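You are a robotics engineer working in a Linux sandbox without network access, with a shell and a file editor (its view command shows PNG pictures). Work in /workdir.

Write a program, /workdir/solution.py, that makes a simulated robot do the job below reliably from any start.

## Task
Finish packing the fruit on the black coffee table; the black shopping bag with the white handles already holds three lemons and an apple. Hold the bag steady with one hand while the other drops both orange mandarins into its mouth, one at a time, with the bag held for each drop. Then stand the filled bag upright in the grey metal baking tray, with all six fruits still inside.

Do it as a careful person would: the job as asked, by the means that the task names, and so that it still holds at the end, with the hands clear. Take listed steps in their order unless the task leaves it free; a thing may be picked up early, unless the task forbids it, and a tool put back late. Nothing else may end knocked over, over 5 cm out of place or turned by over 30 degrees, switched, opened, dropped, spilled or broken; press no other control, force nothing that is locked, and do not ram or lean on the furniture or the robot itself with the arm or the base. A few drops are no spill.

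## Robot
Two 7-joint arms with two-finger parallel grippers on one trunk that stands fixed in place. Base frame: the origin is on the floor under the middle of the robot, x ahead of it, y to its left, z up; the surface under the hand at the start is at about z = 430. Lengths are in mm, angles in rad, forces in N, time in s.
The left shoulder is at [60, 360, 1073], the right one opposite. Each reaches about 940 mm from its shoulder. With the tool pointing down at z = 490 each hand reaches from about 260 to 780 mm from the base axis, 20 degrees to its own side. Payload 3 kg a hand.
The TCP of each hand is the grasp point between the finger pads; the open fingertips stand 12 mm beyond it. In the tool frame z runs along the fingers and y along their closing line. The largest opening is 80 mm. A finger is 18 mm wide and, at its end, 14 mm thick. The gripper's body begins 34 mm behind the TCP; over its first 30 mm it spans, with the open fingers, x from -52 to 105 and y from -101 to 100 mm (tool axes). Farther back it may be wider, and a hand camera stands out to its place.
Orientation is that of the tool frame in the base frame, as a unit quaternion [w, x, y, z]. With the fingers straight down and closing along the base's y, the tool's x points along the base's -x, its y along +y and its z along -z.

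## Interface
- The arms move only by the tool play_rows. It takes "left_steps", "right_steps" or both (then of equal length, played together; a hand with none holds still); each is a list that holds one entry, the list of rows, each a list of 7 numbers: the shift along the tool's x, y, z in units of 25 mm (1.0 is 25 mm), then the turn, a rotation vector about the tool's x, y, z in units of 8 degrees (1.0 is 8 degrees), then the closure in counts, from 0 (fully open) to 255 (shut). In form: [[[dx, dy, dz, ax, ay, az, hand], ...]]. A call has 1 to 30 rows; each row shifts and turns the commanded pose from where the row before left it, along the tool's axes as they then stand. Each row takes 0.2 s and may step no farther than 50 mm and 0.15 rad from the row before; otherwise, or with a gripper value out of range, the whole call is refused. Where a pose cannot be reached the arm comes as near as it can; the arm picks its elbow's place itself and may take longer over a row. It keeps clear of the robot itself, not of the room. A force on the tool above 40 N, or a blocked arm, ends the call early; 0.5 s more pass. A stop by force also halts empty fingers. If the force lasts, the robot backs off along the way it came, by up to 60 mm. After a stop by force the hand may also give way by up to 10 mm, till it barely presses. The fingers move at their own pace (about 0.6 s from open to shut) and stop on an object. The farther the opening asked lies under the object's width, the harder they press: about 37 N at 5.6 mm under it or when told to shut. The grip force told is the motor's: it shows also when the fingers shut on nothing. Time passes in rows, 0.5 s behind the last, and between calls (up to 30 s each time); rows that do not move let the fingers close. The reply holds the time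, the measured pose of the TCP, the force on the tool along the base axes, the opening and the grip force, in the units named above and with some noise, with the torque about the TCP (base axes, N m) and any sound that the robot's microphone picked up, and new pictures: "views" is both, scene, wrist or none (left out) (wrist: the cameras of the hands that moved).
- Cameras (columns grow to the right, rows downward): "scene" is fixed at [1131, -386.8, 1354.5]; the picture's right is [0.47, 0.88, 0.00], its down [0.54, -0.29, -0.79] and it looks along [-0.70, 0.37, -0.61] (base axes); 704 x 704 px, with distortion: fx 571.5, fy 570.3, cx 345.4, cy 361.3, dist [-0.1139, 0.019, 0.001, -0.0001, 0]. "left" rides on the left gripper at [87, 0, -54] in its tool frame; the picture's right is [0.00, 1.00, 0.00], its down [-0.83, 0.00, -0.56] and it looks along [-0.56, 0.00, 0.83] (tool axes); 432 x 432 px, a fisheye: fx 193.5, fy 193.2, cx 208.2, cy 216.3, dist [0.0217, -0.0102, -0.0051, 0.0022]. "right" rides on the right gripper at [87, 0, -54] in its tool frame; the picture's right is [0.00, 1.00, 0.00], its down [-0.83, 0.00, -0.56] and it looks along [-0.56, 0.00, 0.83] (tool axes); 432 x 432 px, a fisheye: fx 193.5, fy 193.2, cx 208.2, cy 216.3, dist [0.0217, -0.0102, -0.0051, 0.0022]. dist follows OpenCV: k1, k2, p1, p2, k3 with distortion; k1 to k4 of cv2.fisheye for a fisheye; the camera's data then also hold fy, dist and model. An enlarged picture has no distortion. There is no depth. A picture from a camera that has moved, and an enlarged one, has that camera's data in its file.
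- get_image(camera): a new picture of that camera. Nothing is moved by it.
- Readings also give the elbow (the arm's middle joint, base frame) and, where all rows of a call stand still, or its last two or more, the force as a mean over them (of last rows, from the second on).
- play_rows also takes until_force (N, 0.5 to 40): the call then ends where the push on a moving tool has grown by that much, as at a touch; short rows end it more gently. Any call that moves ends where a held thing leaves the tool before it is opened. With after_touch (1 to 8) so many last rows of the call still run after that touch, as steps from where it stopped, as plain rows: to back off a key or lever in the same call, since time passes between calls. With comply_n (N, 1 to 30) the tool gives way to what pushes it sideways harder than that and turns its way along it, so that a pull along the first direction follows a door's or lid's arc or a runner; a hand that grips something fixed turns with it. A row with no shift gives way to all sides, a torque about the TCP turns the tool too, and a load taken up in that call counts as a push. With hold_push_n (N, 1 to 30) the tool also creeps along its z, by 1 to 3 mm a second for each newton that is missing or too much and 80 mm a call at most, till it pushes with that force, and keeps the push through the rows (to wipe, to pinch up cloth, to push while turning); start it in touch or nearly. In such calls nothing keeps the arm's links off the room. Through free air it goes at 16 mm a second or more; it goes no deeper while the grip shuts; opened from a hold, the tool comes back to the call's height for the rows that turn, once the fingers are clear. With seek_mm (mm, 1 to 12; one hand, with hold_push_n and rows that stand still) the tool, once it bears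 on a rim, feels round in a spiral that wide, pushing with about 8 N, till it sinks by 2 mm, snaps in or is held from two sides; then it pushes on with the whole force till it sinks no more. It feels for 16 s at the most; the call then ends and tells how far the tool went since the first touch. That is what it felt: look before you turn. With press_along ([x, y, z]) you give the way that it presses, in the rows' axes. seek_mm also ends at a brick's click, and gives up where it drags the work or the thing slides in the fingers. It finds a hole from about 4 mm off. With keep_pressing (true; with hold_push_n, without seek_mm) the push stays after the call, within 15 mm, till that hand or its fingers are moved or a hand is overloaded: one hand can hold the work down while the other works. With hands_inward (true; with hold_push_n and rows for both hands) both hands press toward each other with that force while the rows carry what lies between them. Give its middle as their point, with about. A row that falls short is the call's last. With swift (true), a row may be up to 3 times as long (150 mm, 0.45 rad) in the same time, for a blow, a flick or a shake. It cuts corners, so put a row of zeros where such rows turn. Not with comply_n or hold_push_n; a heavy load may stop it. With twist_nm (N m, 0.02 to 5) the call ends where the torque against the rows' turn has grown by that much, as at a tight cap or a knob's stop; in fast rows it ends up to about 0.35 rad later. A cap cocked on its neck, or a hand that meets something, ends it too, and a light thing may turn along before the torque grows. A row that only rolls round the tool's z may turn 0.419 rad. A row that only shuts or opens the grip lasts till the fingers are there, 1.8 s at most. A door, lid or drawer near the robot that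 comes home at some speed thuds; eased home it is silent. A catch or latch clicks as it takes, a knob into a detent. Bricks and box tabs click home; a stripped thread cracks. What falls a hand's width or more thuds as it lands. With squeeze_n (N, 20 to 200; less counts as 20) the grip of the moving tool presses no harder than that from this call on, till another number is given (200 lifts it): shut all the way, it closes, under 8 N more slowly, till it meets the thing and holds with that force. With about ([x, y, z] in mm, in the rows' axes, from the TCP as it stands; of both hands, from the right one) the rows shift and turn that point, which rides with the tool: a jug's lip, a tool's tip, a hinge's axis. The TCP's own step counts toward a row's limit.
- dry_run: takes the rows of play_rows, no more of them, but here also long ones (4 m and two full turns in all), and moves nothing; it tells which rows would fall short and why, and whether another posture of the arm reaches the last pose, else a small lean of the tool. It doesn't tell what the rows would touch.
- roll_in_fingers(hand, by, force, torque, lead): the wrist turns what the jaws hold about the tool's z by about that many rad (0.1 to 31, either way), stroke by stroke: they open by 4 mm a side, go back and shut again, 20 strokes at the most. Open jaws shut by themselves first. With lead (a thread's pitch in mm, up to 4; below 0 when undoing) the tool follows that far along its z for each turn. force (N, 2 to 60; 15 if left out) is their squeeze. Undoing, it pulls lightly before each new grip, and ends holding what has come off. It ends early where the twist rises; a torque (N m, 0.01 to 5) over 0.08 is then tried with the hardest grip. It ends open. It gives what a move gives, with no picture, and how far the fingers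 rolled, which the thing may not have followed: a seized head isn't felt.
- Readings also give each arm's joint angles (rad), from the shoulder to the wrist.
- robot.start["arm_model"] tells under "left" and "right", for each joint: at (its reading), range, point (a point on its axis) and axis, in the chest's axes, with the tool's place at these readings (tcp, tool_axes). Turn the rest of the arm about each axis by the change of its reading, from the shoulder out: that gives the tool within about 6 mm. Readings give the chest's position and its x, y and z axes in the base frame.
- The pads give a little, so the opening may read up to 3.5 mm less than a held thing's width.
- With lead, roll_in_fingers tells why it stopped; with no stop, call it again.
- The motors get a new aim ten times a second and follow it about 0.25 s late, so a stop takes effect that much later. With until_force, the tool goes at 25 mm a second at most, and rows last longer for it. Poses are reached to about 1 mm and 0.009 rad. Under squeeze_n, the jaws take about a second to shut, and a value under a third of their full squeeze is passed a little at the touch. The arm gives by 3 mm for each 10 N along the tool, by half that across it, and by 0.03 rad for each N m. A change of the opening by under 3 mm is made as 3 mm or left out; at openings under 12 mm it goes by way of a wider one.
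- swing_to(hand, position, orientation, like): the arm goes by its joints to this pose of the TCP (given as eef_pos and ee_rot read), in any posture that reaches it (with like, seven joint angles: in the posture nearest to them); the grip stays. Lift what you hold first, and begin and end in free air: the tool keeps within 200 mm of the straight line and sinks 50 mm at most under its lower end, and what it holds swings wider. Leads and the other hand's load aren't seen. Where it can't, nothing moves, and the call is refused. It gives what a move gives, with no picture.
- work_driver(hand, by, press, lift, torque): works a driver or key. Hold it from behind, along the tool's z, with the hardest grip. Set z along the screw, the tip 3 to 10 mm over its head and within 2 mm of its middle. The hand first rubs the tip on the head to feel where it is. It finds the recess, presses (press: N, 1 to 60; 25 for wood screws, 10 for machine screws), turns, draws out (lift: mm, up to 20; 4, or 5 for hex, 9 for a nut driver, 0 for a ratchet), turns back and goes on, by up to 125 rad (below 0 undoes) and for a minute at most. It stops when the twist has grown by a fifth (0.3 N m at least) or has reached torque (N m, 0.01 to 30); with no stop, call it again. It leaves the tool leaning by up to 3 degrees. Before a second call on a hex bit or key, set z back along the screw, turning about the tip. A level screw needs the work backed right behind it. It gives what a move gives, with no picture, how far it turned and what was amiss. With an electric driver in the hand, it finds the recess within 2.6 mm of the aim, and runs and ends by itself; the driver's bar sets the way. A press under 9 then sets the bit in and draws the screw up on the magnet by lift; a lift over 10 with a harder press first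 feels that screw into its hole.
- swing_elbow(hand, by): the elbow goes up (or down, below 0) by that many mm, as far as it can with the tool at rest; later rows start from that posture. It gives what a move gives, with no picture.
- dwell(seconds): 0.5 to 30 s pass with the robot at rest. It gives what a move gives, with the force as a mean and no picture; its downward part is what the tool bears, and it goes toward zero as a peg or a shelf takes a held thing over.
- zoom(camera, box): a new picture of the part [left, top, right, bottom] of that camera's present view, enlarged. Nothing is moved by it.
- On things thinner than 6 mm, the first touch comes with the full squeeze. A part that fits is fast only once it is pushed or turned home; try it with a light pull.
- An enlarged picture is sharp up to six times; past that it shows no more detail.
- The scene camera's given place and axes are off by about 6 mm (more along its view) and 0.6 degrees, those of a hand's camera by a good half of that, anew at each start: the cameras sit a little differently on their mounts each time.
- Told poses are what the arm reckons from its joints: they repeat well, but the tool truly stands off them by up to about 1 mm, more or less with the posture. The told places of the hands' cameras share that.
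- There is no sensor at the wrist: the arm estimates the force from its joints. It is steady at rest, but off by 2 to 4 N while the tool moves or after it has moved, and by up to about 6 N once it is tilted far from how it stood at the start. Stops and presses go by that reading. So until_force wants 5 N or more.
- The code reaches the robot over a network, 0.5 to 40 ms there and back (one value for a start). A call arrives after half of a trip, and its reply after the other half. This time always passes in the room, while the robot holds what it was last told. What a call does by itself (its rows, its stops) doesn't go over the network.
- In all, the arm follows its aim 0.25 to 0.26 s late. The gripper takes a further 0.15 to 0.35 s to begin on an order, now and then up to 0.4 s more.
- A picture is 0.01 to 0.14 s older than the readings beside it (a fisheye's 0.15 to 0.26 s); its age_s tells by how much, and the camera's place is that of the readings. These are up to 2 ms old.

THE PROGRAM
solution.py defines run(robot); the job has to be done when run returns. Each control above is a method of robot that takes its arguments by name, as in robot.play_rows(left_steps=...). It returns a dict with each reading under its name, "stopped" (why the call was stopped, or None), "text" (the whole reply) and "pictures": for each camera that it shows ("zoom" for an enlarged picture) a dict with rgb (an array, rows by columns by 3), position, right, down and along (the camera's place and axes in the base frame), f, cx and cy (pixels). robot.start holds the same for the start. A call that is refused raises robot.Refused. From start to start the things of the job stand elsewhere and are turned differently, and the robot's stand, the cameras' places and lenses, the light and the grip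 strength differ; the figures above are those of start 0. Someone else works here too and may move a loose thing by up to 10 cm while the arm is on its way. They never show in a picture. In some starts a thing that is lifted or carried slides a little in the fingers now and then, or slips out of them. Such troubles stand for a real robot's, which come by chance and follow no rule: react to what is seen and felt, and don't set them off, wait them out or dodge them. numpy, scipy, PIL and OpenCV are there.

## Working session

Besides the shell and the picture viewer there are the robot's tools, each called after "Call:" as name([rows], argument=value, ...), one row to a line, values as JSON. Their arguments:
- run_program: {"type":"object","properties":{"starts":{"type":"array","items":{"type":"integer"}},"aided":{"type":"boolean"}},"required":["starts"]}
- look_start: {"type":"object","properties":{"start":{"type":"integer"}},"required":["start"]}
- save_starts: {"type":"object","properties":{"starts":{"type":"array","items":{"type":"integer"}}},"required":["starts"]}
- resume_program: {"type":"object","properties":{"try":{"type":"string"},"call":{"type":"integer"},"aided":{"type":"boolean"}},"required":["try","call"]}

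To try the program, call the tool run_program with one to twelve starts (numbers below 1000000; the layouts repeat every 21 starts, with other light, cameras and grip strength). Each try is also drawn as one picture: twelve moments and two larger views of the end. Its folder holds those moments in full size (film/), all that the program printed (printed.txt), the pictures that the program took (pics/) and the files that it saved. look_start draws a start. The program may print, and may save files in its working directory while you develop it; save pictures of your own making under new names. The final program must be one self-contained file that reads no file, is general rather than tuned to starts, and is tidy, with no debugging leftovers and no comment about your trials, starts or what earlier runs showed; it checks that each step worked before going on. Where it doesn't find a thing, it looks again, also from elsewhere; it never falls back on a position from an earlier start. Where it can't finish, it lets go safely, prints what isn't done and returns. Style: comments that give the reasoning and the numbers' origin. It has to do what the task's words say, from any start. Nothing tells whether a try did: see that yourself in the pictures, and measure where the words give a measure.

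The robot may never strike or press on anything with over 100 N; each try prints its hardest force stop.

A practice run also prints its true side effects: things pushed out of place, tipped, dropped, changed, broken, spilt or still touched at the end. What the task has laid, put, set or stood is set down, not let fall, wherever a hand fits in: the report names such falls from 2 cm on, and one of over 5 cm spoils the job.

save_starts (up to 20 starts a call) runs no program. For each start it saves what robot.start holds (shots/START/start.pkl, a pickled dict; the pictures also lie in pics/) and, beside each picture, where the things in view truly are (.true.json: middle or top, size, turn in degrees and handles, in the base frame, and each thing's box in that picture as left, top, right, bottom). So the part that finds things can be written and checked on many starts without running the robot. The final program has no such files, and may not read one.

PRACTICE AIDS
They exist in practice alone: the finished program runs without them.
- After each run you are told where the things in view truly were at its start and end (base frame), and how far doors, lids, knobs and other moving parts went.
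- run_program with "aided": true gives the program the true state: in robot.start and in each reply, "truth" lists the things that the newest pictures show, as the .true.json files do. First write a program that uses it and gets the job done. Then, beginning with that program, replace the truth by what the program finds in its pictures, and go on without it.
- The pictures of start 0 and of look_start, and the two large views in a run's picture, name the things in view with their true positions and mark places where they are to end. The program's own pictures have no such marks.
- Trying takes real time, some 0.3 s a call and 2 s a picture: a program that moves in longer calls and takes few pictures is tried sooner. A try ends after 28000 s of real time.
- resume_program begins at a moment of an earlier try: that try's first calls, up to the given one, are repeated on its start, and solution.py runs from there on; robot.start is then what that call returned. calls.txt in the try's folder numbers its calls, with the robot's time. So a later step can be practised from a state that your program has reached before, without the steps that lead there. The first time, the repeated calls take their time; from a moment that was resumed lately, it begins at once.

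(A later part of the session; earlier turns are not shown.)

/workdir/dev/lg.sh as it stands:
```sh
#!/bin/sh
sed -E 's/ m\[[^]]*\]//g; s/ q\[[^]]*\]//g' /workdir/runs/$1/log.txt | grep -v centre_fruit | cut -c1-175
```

```bash
cd /workdir/dev; ./lg.sh 020_start12 | sed -E 's/<(advance|stand_in_tray|pack)[a-z_<]*//g' | awk '/plan_carry/{f=1} f' | cut -c1-170 | head -120 | grep -v find_mand | sed -n 1,110p
```

```text
     plan_carry (5.5, [572.0, -299.6, 434.0, 95.9, 0.0], [[1.0, 4.5, 1.0, 0.0, 30.0, 9.0], [-1.0, 4.5, 0.0, 30.0, 15.0, 0.0]])
72 t153 swing enter  | l [451, 350, 930] w79.9 F[1, 0, 0] dq0.07 dp0.8 
73 t154 play_ enter  | l [450, 349, 882] w79.9 F[-1, -1, 0] 
74 t158 swing enter  | r [448, 54, 930] w79.5 F[2, -1, 0] dq0.02 dp0.4 
75 t159 play_ enter  | r [449, 54, 870] w79.5 F[2, 0, -1] 
76 t159 get_i view<views<see_bag<take_handles<stand_in_tra  left s[442, 224, 619, 0, 0] b[568, -295, 439, 6, 0] 
77 t159 get_i view<views<see_bag<take_handles<stand_in_tra  right s[442, 224, 619, 0, 0] b[568, -295, 439, 6, 0] 
     find_bag ([461.9, 227.8, 427.3, -1.4, 1.9], 1.0, 24)
     note_bag ([451.1, 227.1, 430.0, -1.1, 0.0], 33.6, [572.0, -299.6, 430.8, -84.1, 0.0])
78 t160 play_ approach<take_handles  | l [458, 355, 852] w79.9 F[0, -1, 1] | r [452, 74, 845] w79.5 F[1, 0, 0] 
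79 t164 play_ approach<take_handles  | l [458, 354, 781] w79.9 F[-1, -1, 0] | r [453, 109, 784] w79.5 F[2, -1, 0] 
80 t164 get_i view<views<track_fruit<note_standing<take_ha  left s[442, 224, 619, 0, 0] b[568, -295, 439, 6, 0] 
81 t164 get_i view<views<track_fruit<note_standing<take_ha  right s[442, 224, 619, 0, 0] b[568, -295, 439, 6, 0] 
     fruit_drift [0.75, -2.0, 0.0, 0.0, -1.0]
82 t168 play_ set_grip<take_handles  | l [458, 355, 781] w0.0 F[-1, 0, 0] | r [453, 109, 784] w0.0 F[2, -1, 0] 
83 t169 play_ move_bag<mb<hop<find_balance  | l [457, 356, 808] w0.3 F[0, -2, -4] | r [454, 110, 811] w0.0 F[2, 0, -4] 
84 t169 get_i view<views<track_fruit<hop<find_balance<stan  left s[441, 225, 641, 0, 0] b[568, -295, 439, 6, 0] 
85 t169 get_i view<views<track_fruit<hop<find_balance<stan  right s[441, 225, 641, 0, 0] b[568, -295, 439, 6, 0] 
     fruit_drift [0.97, -8.0, 0.0, -5.0, 0.0]
86 t173 play_ set_down<hop<find_balance  | l [458, 355, 783] w0.0 F[-1, -1, 1] | r [454, 109, 787] w0.0 F[4, -1, 2] 
87 t173 get_i view<views<track_fruit<note_standing<hop<fin  left s[441, 222, 619, 1, 0] b[568, -295, 439, 6, 0] 
88 t173 get_i view<views<track_fruit<note_standing<hop<fin  right s[441, 222, 619, 1, 0] b[568, -295, 439, 6, 0] 
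     fruit_drift [0.85, -6.0, -2.0, 0.0, -1.0]
89 t175 play_ move_bag<mb<hop<find_balance  | l [457, 356, 808] w0.0 F[0, 2, -4] | r [453, 109, 810] w0.0 F[2, -3, -4] 
90 t175 get_i view<views<track_fruit<hop<find_balance<stan  left s[438, 223, 642, 1, 1] b[568, -295, 439, 6, 0] 
91 t175 get_i view<views<track_fruit<hop<find_balance<stan  right s[438, 223, 642, 1, 1] b[568, -295, 439, 6, 0] 
     fruit_drift [0.95, -6.0, 0.0, -5.0, 0.0]
92 t179 play_ set_down<hop<find_balance  | l [458, 355, 782] w0.0 F[-2, 0, 0] | r [454, 109, 786] w0.0 F[1, 0, 1] 
93 t179 get_i view<views<track_fruit<note_standing<hop<fin  left s[439, 223, 619, 1, 0] b[568, -295, 439, 6, 0] 
94 t179 get_i view<views<track_fruit<note_standing<hop<fin  right s[439, 223, 619, 1, 0] b[568, -295, 439, 6, 0] 
     fruit_drift [0.95, -2.0, 0.0, 0.0, 1.0]
95 t182 play_ move_bag<mb  | l [458, 355, 813] w0.3 F[0, -2, -3] | r [453, 110, 815] w0.0 F[2, 1, -4] 
96 t182 get_i view<views<track_fruit  left s[438, 223, 646, 1, 0] b[568, -295, 439, 6, 0] 
97 t182 get_i view<views<track_fruit  right s[438, 223, 646, 1, 0] b[568, -295, 439, 6, 0] 
     fruit_drift [0.97, -2.0, 0.0, -5.0, 0.0]
98 t186 play_ move_bag<mb  | l [440, 246, 814] w0.0 F[-1, 1, -4] | r [519, 14, 817] w0.0 F[0, 0, -4] 
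99 t189 play_ let<mb  | l [441, 246, 816] w79.9 F[0, 0, 0] 
100 t193 play_ move_bag<mb  | l [424, 55, 818] w0.0 F[-1, -2, 2] | r [606, -106, 817] w0.0 F[-1, 1, -5] 
101 t193 get_i view<views<track_fruit  left s[530, -43, 633, 43, 7] b[568, -295, 439, 6, 0] 
102 t193 get_i view<views<track_fruit  right s[530, -43, 633, 43, 7] b[568, -295, 439, 6, 0] 
     fruit_drift [0.56, 10.0, -18.0, -25.0, -5.0]
SETBACK the bag is not where the hands are
103 t196 play_ set_down<recover  | l [423, 55, 816] w0.0 F[0, -2, 0] | r [606, -107, 813] w0.0 F[1, 1, -3] STOP stopped in row 3 (left hand): the force on the tool cha
104 t198 play_ set_grip<release<recover  | l [424, 55, 815] w79.5 F[-2, -1, 0] | r [605, -107, 814] w79.9 F[2, 0, 0] 
105 t200 play_ release<recover  | l [410, 79, 911] w79.5 F[-2, -2, -1] | r [634, -133, 905] w79.9 F[0, 0, 0] 
106 t200 get_i view<views<see_bag<release<recover  left s[548, -50, 630, 43, 4] b[568, -295, 439, 6, 0] 
107 t200 get_i view<views<see_bag<release<recover  right s[548, -50, 630, 43, 4] b[568, -295, 439, 6, 0] 
     find_bag ([546.6, -59.1, 436.4, 44.0, 3.6], 1.0, 24)
     note_bag ([546.6, -59.1, 436.4, 44.0, 3.6], 38.7, [572.0, -299.6, 430.8, -84.1, 0.0])
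108 t201 play_ retreat<release<recover  | l [410, 79, 931] w79.5 F[-1, -1, -1] | r [634, -133, 930] w79.9 F[0, 0, -2] 
109 t205 swing enter<park<looks<survey  | l [565, 290, 1008] w79.5 F[0, -2, 2] dq0.00 dp0.3 
110 t207 swing enter<park<looks<survey  | r [565, -291, 1008] w79.9 F[-1, 1, -1] dq0.01 dp0.7 
111 t207 get_i view<looks<survey  left s[548, -50, 630, 43, 4] b[568, -295, 439, 6, 0] 
112 t207 get_i view<looks<survey  right s[548, -50, 630, 43, 4] b[568, -295, 439, 6, 0] 
     find_bag ([551.1, -63.0, 437.2, 43.2, 3.5], 1.0, 24)
     note_bag ([547.8, -40.4, 434.0, 43.5, 0.0], 44.3, [572.0, -299.6, 430.8, -84.1, 0.0])
     find_tray ([568.1, -302.7, 431.1, -84.4, 0.0], 1.0, 37)
113 t209 swing enter<look_from<look_into_bag  | r [593, -40, 930] w79.9 F[-2, 1, 0] dq0.01 dp0.4 
114 t210 play_ enter<look_from<look_into_bag  | r [593, -40, 844] w79.9 F[-1, 1, 0] 
115 t210 get_i view<look_from<look_into_bag  right s[548, -50, 630, 43, 4] b[568, -295, 439, 6, 0] 
116 t212 play_ retreat<look_from<look_into_bag  | r [593, -40, 930] w79.9 F[-2, 0, 0] 
117 t214 swing enter<park<look_into_bag  | r [565, -289, 1009] w79.9 F[-1, 1, -1] dq0.02 dp1.0 
     find_bag ([556.6, -62.4, 441.0, 43.3, 4.2], 0.92, 24)
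     note_bag ([551.7, -42.6, 434.0, 42.7, 0.0], 50.7, [572.0, -299.6, 430.8, -84.1, 0.0])
     count_fruit 6
118 t220 swing enter<look_from<measure_tray  | r [795, -272, 930] w79.9 F[2, -1, -1] dq0.04 dp0.3 
119 t222 play_ enter<look_from<measure_tray  | r [795, -272, 808] w79.9 F[2, -1, -1] 
120 t222 get_i view<look_from<measure_tray  right s[548, -50, 630, 43, 4] b[568, -295, 439, 6, 0] 
121 t223 play_ retreat<look_from<measure_tray  | r [796, -272, 930] w79.9 F[2, -1, -3] 
122 t227 swing enter<look_from<measure_tray  | r [627, -497, 930] w79.9 F[-1, 1, -1] dq0.01 dp0.4 
123 t228 play_ enter<look_from<measure_tray  | r [627, -496, 809] w79.9 F[0, -1, 0] 
124 t228 get_i view<look_from<measure_tray  right s[548, -50, 630, 43, 4] b[568, -295, 439, 6, 0] 
125 t230 play_ retreat<look_from<measure_tray  | r [627, -496, 930] w79.9 F[-1, 0, -2] 
126 t232 swing enter<look_from<measure_tray  | r [348, -327, 930] w79.9 F[0, 0, -1] dq0.01 dp0.5 
127 t233 play_ enter<look_from<measure_tray  | r [349, -328, 809] w79.9 F[-1, 1, 0] 
128 t233 get_i view<look_from<measure_tray  right s[548, -50, 630, 43, 4] b[568, -295, 439, 6, 0] 
129 t235 play_ retreat<look_from<measure_tray  | r [348, -327, 930] w79.9 F[0, 1, 0] 
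130 t238 swing enter<look_from<measure_tray  | r [581, -39, 930] w79.9 F[-2, 1, -1] dq0.02 dp0.5 
131 t239 play_ enter<look_from<measure_tray  | r [580, -39, 810] w79.9 F[0, 0, -1] 
132 t239 get_i view<look_from<measure_tray  right s[548, -50, 630, 43, 4] b[568, -295, 439, 6, 0] 
133 t241 play_ retreat<look_from<measure_tray  | r [580, -39, 930] w79.9 F[-2, -1, -2] 
     find_tray ([573.7, -298.7, 430.0, -84.1, 0.0], 0.97, 37)
134 t244 swing enter<park  | r [565, -290, 1008] w79.9 F[-1, 0, 0] dq0.00 dp0.4 
     plan_carry (4.1, [573.7, -298.7, 434.0, 95.9, 0.0], [[1.0, 14.5, 1.0, 15.0, 30.0, 0.0], [-1.0, 14.5, 0.0, 30.0, 0.0, 0.0]])
135 t249 swing enter  | r [677, -157, 930] w79.9 F[1, 1, 0] dq0.02 dp1.1 
136 t250 play_ enter  | r [676, -156, 874] w79.9 F[0, 1, 1] 
137 t253 swing enter  | l [461, 77, 930] w79.5 F[-1, 0, -2] dq0.15 dp0.3 
138 t254 play_ enter  | l [462, 76, 882] w79.5 F[-1, -1, 0] 
139 t254 get_i view<views<see_bag<take_handles<stand_in_tra  left s[548, -50, 630, 43, 4] b[568, -295, 439, 6, 0] 
140 t254 get_i view<views<see_bag<take_handles<stand_in_tra  right s[548, -50, 630, 43, 4] b[568, -295, 439, 6, 0] 
     find_bag ([555.4, -55.5, 439.8, 43.4, 3.6], 1.0, 24)
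     note_bag ([555.4, -55.5, 439.8, 43.4, 3.6], 55.5, [573.7, -298.7, 430.0, -84.1, 0.0])
141 t256 play_ approach<take_handles  | l [460, 81, 851] w79.5 F[-1, -1, -1] | r [662, -131, 862] w79.9 F[-1, 1, 0] 
142 t260 play_ approach<take_handles  | l [474, 64, 784] w79.5 F[-1, 0, 0] | r [639, -111, 799] w79.9 F[0, 0, 0] 
143 t260 get_i view<views<track_fruit<note_standing<take_ha  left s[548, -50, 630, 43, 4] b[568, -295, 439, 6, 0] 
144 t260 get_i view<views<track_fruit<note_standing<take_ha  right s[548, -50, 630, 43, 4] b[568, -295, 439, 6, 0] 
     fruit_drift [0.7, -2.0, 2.0, 0.0, 0.0]
145 t265 play_ set_grip<take_handles  | l [474, 64, 785] w0.0 F[0, 0, 0] | r [639, -111, 799] w0.0 F[0, 0, 0] 
146 t266 play_ move_bag<mb  | l [482, 44, 814] w0.0 F[-3, 0, -5] | r [647, -132, 817] w0.0 F[1, -1, -5] 
147 t266 get_i view<views<track_fruit  left s[554, -57, 646, 44, 1] b[568, -295, 439, 6, 0] 
148 t266 get_i view<views<track_fruit  right s[554, -58, 646, 44, 1] b[568, -295, 439, 6, 0] 
     fruit_drift [0.96, 14.0, 2.0, -10.0, 1.0]
149 t272 play_ move_bag<mb  | l [456, -121, 816] w0.0 F[-3, 0, -5] | r [684, -204, 814] w0.0 F[1, 0, -5] 
150 t272 get_i view<views<track_fruit  left s[565, -177, 647, 71, 0] b[568, -295, 439, 6, 0] 
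151 t272 get_i view<views<track_fruit  right s[565, -177, 647, 71, 0] b[568, -295, 439, 6, 0] 
     fruit_drift [0.89, 8.0, -2.0, -5.0, 0.0]
152 t278 play_ move_bag<mb  | l [455, -294, 817] w0.0 F[-3, 2, -6] | r [700, -269, 816] w0.0 F[3, 0, -5] 
153 t278 get_i view<views<track_fruit  left s[578, -296, 647, 96, 1] b[568, -295, 439, 6, 0] 
154 t278 get_i view<views<track_fruit  right s[578, -296, 647, 96, 1] b[568, -295, 439, 6, 0] 
     fruit_drift [0.8, 10.0, -6.0, -5.0, 0.0]
```

```bash
cd /workdir/dev && ./lg.sh 020_start20 | sed -E 's/<(advance|stand_in_tray|pack)[a-z_<]*//g' | awk '/plan_carry/{f=1} f' | cut -c1-170 | grep -v find_mand | tail -42; grep -E "get_i" ../runs/020_start20/log.txt | sed -n 7,16p | cut -c1-200
```

```text
100 t176 get_i view<views<track_fruit<hop<find_balance<stan  left 
101 t176 get_i view<views<track_fruit<hop<find_balance<stan  right 
     fruit_drift [0.98, -14.0, 2.0, -5.0, 0.0]
102 t180 play_ set_down<hop<find_balance  | l [453, 359, 784] w0.0 F[0, 0, 2] | r [448, 117, 784] w0.0 F[0, -2, 0] 
103 t180 get_i view<views<track_fruit<note_standing<hop<fin  left 
104 t180 get_i view<views<track_fruit<note_standing<hop<fin  right 
     fruit_drift [0.98, -4.0, -4.0, 0.0, 1.0]
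105 t183 play_ move_bag<mb  | l [452, 358, 815] w0.0 F[0, 4, -3] | r [448, 117, 813] w0.0 F[0, -3, -5] 
106 t183 get_i view<views<track_fruit  left 
107 t183 get_i view<views<track_fruit  right 
     fruit_drift [0.97, -6.0, 2.0, -5.0, 1.0]
108 t190 play_ move_bag<mb  | l [476, 97, 818] w0.0 F[1, 7, -2] | r [470, -143, 817] w0.0 F[0, -7, -4] 
109 t190 get_i view<views<track_fruit  left 
110 t190 get_i view<views<track_fruit  right 
     fruit_drift [0.95, -6.0, 2.0, -5.0, 1.0]
111 t198 play_ move_bag<mb  | l [502, -167, 815] w0.0 F[2, 6, -2] | r [492, -404, 815] w0.0 F[-1, -6, -5] 
112 t198 get_i view<views<track_fruit  left 
113 t198 get_i view<views<track_fruit  right 
     fruit_drift [0.87, -6.0, 2.0, -10.0, 1.0]
114 t202 play_ set_down  | l [503, -167, 796] w0.0 F[1, 3, 2] | r [492, -401, 796] w0.0 F[-1, 0, 0] STOP stopped in row 9 (right hand): the force on the 
115 t202 get_i view<views<track_fruit<note_standing<stand_i  left 
116 t202 get_i view<views<track_fruit<note_standing<stand_i  right 
     fruit_drift [0.7, -4.0, -4.0, 10.0, 1.0]
117 t206 play_ set_grip<release  | l [502, -167, 797] w79.9 F[1, 2, 2] | r [492, -401, 796] w79.9 F[-1, -1, -2] 
118 t208 play_ release  | l [504, -118, 882] w79.9 F[2, 0, 1] | r [492, -451, 882] w79.9 F[0, -2, -2] 
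119 t208 get_i view<views<see_bag<release  left 
120 t208 get_i view<views<see_bag<release  right 
     find_bag ([482.1, -284.1, 441.9, -2.4, 2.7], 1.0, 24)
     note_bag ([482.9, -263.7, 434.0, -1.3, 0.0], 23.6, [490.3, -284.2, 428.3, -0.5, 0.0])
121 t209 play_ retreat<release  | l [503, -118, 930] w79.9 F[1, 1, 0] | r [491, -452, 930] w79.9 F[-2, -2, -1] 
122 t212 swing enter<park<looks<survey  | l [565, 291, 1008] w79.9 F[0, 2, 2] dq0.01 dp0.7 
123 t215 swing enter<park<looks<survey  | r [565, -290, 1008] w79.9 F[0, -2, 0] dq0.02 dp0.7 
124 t215 get_i view<looks<survey  left 
125 t215 get_i view<looks<survey  right 
126 t216 swing enter<look_from<look_into_bag  | r [528, -264, 930] w79.9 F[1, -2, -1] dq0.00 dp0.5 
127 t217 play_ enter<look_from<look_into_bag  | r [528, -264, 844] w79.9 F[1, -2, 0] 
128 t217 get_i view<look_from<look_into_bag  right 
129 t219 play_ retreat<look_from<look_into_bag  | r [528, -264, 931] w79.9 F[0, -2, -1] 
130 t220 swing enter<park<look_into_bag  | r [566, -290, 1008] w79.9 F[0, -2, -1] dq0.02 dp0.7 
     find_bag ([484.9, -291.4, 438.7, -2.1, 3.9], 1.0, 24)
     count_fruit 5
cpu 41
16 t31 get_i view<see_mandarin<pick<pack<advance  right s[443, 244, 619, 0, 0] m[541, 54, 454, 94, 0] m[357, 57, 454, 11, 0] b[490, -197, 439, 90, 0] 
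19 t36 get_i view<see_mandarin<pick<pack<advance  right s[443, 244, 619, 0, 0] m[541, 54, 454, 94, 0] m[357, 57, 454, 11, 0] b[490, -197, 439, 90, 0] 
26 t55 get_i view<looks<survey<advance  right 
29 t59 get_i view<look_from<looks<survey<advance  right 
34 t65 get_i view<look_from<looks<survey<advance  right 
39 t72 get_i view<look_from<looks<survey<advance  right 
44 t79 get_i view<look_from<looks<survey<advance  right 
49 t86 get_i view<look_from<looks<survey<advance  right 
54 t94 get_i view<look_from<looks<survey<advance  right 
59 t103 get_i view<see_mandarin<pick<pack<advance  right 
```

```bash
cd /workdir/dev; wc -l p0_head.py p1_arm.py p2_see.py p3_plan.py p4_job.py; cat build.sh; cat p0_head.py p1_arm.py
```

```text
   63 p0_head.py
  112 p1_arm.py
  368 p2_see.py
  335 p3_plan.py
  596 p4_job.py
 1474 total
#!/bin/sh
cd /workdir/dev; cat p0_head.py p1_arm.py p2_see.py p3_plan.py p4_job.py > sol.py
[ "$1" = dbg ] && cat sol.py dbg.py > ../solution.py
[ "$1" = final ] && cp sol.py ../solution.py
python3 -m py_compile sol.py
"""Drop two mandarins into a held shopping bag, then stand the bag in the baking tray.

Lengths are in mm and forces in N; angles are in rad, except in tables and where "deg" says so.
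"""
import itertools
from collections import namedtuple
from functools import partial

import cv2
import numpy as np
from scipy.optimize import least_squares
from scipy.spatial.transform import Rotation

HANDS = ("left", "right")
OTHER = {"left": "right", "right": "left"}
SIDE = {"left": 1, "right": -1}

# Sizes of the things, as measured. Only their places are unknown.
TABLE_Z = 430.0
TABLE_HALF = np.array([275.0, 494.0])
CLUTTER_HEIGHT = 135.0          # the tissue box, the tallest other thing on the table
FRUIT_AT_START, FRUIT_AT_END = 4, 6     # in the bag, by the task's words
FRUIT_RADIUS = 30.0
FRUIT_Z = TABLE_Z + 24          # middle of a mandarin, which is 48 high
BAG_HALF = np.array([100.0, 128.0])
BAG_HEIGHT = 301.0
WALL_X = 98.0                   # middle of a long wall, which is 3 thick
HANDLE_Y = 128.0                # the two arches stand on the bag's short walls
HANDLE_RADIUS = 7.0
HANDLE_SHIFT = 9.0              # both arches sit this far off the bag's middle, along their bar
BAR_HEIGHT = 371.5
# Middle line of half an arch: distance along the bar, height over the bag's foot.
ARCH = [(78, 304), (72, 322), (67, 343), (59, 363), (42, 371), (21, BAR_HEIGHT)]
TRAY_RIM = np.array([119.0, 163.5])     # half sizes of the dark band that the tray's rim shows
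TRAY_RIM_HEIGHT = 13.0
TRAY_HALF = np.array([125.0, 170.0])
TRAY_FLOOR = 4.0
TRAY_HEIGHT = 18.0


def unit(vectors):
    return vectors / (np.linalg.norm(vectors, axis=-1, keepdims=True) + 1e-9)


def turn(axis, angle):
    """Rotation matrix about a base axis; an array of angles gives a stack of them."""
    vectors = np.multiply.outer(angle, np.eye(3)["xyz".index(axis)])
    return rotation(vectors)


def rotation(vectors):
    """Rotation matrices of rotation vectors, for any leading shape."""
    vectors = np.asarray(vectors, float)
    return Rotation.from_rotvec(vectors.reshape(-1, 3)).as_matrix().reshape(vectors.shape + (3,))


def rotation_vector(matrices):
    return Rotation.from_matrix(matrices.reshape(-1, 3, 3)).as_rotvec().reshape(matrices.shape[:-1])


def wrap(angle, period=2 * np.pi):
    return (angle + period / 2) % period - period / 2


# ---------------------------------------------------------------- the arms

DOWN = np.diag([-1.0, 1.0, -1.0])       # fingers down, closing along the base's y

CAMERA_AT = np.array([87.0, 0.0, -54.0])
# The hand as balls (x, y, z, radius) in the tool frame, from the given sizes of palm and camera.
HAND_BALLS = np.array(
    [(0, y, z, 33) for y in (-74, -37, 0, 37, 74) for z in (-64, -88)]
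    + [(-36, 0, -58, 22), (*CAMERA_AT, 24), (55, 0, -72, 22)]
    + [(0, y, -125, 32) for y in (-62, 62)]
    + [(0, 0, z, 56) for z in (-135, -185, -235)], float)


def finger_balls(opening):
    """Both fingers as balls, tips first; they thicken towards the palm."""
    return np.array([(0, side * (opening / 2 + out), z, radius)
                     for out, z, radius in ((7, 3, 11), (10, -13, 12), (18, -30, 15))
                     for side in (-1, 1)], float)


class Arm:
    """Kinematics of one arm from the robot's own model, for many postures at once."""

    def __init__(self, hand, start):
        model = start["arm_model"][hand]
        chest, chest_axes = np.array(start["chest position"]), np.array(start["chest axes"])
        self.rest = np.array(model["at"], float)
        self.limits = np.array(model["range"], float)
        self.points = np.array(model["point"], float) @ chest_axes + chest
        self.axes = unit(np.array(model["axis"], float) @ chest_axes)
        self.tcp = np.array(model["tcp"], float) @ chest_axes + chest
        self.tool = (np.array(model["tool_axes"], float) @ chest_axes).T
        shoulder, upper, elbow, wrist = self.points[1:5]
        self.shoulder = shoulder
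        fore = self.axes[4] * np.sign(self.axes[4] @ (wrist - elbow))
        side = -SIDE[hand] * self.axes[5]
        # (link, middle, radius): the links are about 125 thick, and the forearm bows towards the other arm.
        balls = [(2, shoulder + (upper - shoulder) * part, 68) for part in (0.1, 0.5, 0.85)]
        balls += [(3, elbow + self.axes[3] * out, 62) for out in (-45, 45)]
        balls += [(4, wrist - fore * back + side * out, radius) for back, out, radius in
                  ((310, 0, 62), (230, 0, 62), (160, 50, 52), (85, 85, 42), (0, 78, 55), (0, 0, 58))]
        self.ball_link = [ball[0] for ball in balls]
        self.ball_rest = np.array([ball[1] for ball in balls])
        self.ball_radius = np.array([ball[2] for ball in balls], float)

    def links(self, joints):
        """Rotation and shift of each link against the rest posture, from the shoulder out."""
        turns = rotation((joints - self.rest)[..., None] * self.axes)
        frame, shift = np.eye(3), np.zeros(3)
        frames, shifts = [], []
        for index, point in enumerate(self.points):
            turned = frame @ turns[..., index, :, :]
            shift = shift + frame @ point - turned @ point
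            frame = turned
            frames.append(frame)
            shifts.append(shift)
        return np.stack(frames, -3), np.stack(shifts, -2)

    def balls(self, joints, opening=80.0):
        """The whole arm as balls (x, y, z, radius); the six of the fingers come first."""
        frames, shifts = self.links(joints)
        hand = np.vstack([finger_balls(opening), HAND_BALLS])
        link = [6] * len(hand) + self.ball_link
        rest = np.vstack([hand[:, :3] @ self.tool.T + self.tcp, self.ball_rest])
        middles = np.einsum("...bij,bj->...bi", frames[..., link, :, :], rest) + shifts[..., link, :]
        radii = np.broadcast_to(np.r_[hand[:, 3], self.ball_radius], middles.shape[:-1])
        return np.concatenate([middles, radii[..., None]], -1)

    def step(self, joints, poses):
        """One least-squares step towards the poses, and the miss (mm) from before that step.

        The arm's own control takes the smallest joint change too, so this foretells its elbow.
        """
        frames, shifts = self.links(joints)
        points = np.einsum("nbij,bj->nbi", frames, self.points) + shifts
        axes = np.einsum("nbij,bj->nbi", frames, self.axes)
        tcp = frames[:, 6] @ self.tcp + shifts[:, 6]
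        twist = rotation_vector(poses[..., :3] @ (frames[:, 6] @ self.tool).transpose(0, 2, 1))
        error = np.hstack([(poses[..., 3] - tcp) / 1000, twist])
        columns = np.concatenate([np.cross(axes, tcp[:, None] - points) / 1000, axes], -1)
        # A joint that would run into its limit stops there, and the others make up for it.
        change, moving = np.zeros_like(joints), np.ones(joints.shape, bool)
        for _ in range(2):
            rest = error - np.einsum("nb,nbi->ni", change * ~moving, columns)
            free = columns * moving[..., None]
            normal = free.transpose(0, 2, 1) @ free + 2e-5 * np.eye(6)
            wish = (free @ np.linalg.solve(normal, rest[..., None]))[..., 0]
            wish = wish / np.maximum(np.abs(wish).max(1, keepdims=True) / 0.5, 1) + change * ~moving
            change = np.clip(joints + wish, *self.limits.T) - joints
            moving &= np.abs(change - wish) < 1e-9
            if moving.all():
                break
        return joints + change, 1000 * np.linalg.norm(error, axis=1)

    def solve(self, poses, swivel):
        """Elbow-up postures for the poses, begun with the upper arm rolled by `swivel`, and misses."""
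        way = poses[..., 3] - self.shoulder
        joints = np.tile([0, 0, 0, 1.7, 0, 0.5, 0.0], (len(poses), 1))
        joints[:, 0] = np.arctan2(way[:, 1], way[:, 0]) * self.axes[0, 2]
        joints[:, 1] = 0.3 - way[:, 2] / 550
        joints[:, 2] = swivel
        # The last joint gets the whole spin at once, the way round that lies within its range.
        tool = self.links(joints)[0][:, 6] @ self.tool
        left_over = tool.transpose(0, 2, 1) @ poses[..., :3]
        spin = np.arctan2(left_over[:, 1, 0] - left_over[:, 0, 1], left_over[:, 0, 0] + left_over[:, 1, 1])
        middle = self.limits[6].mean()
        joints[:, 6] = middle + wrap(spin * np.sign(self.axes[6] @ self.tool[:, 2]) - middle)
        for _ in range(9):
            joints, miss = self.step(joints, poses)
        return joints, miss
```

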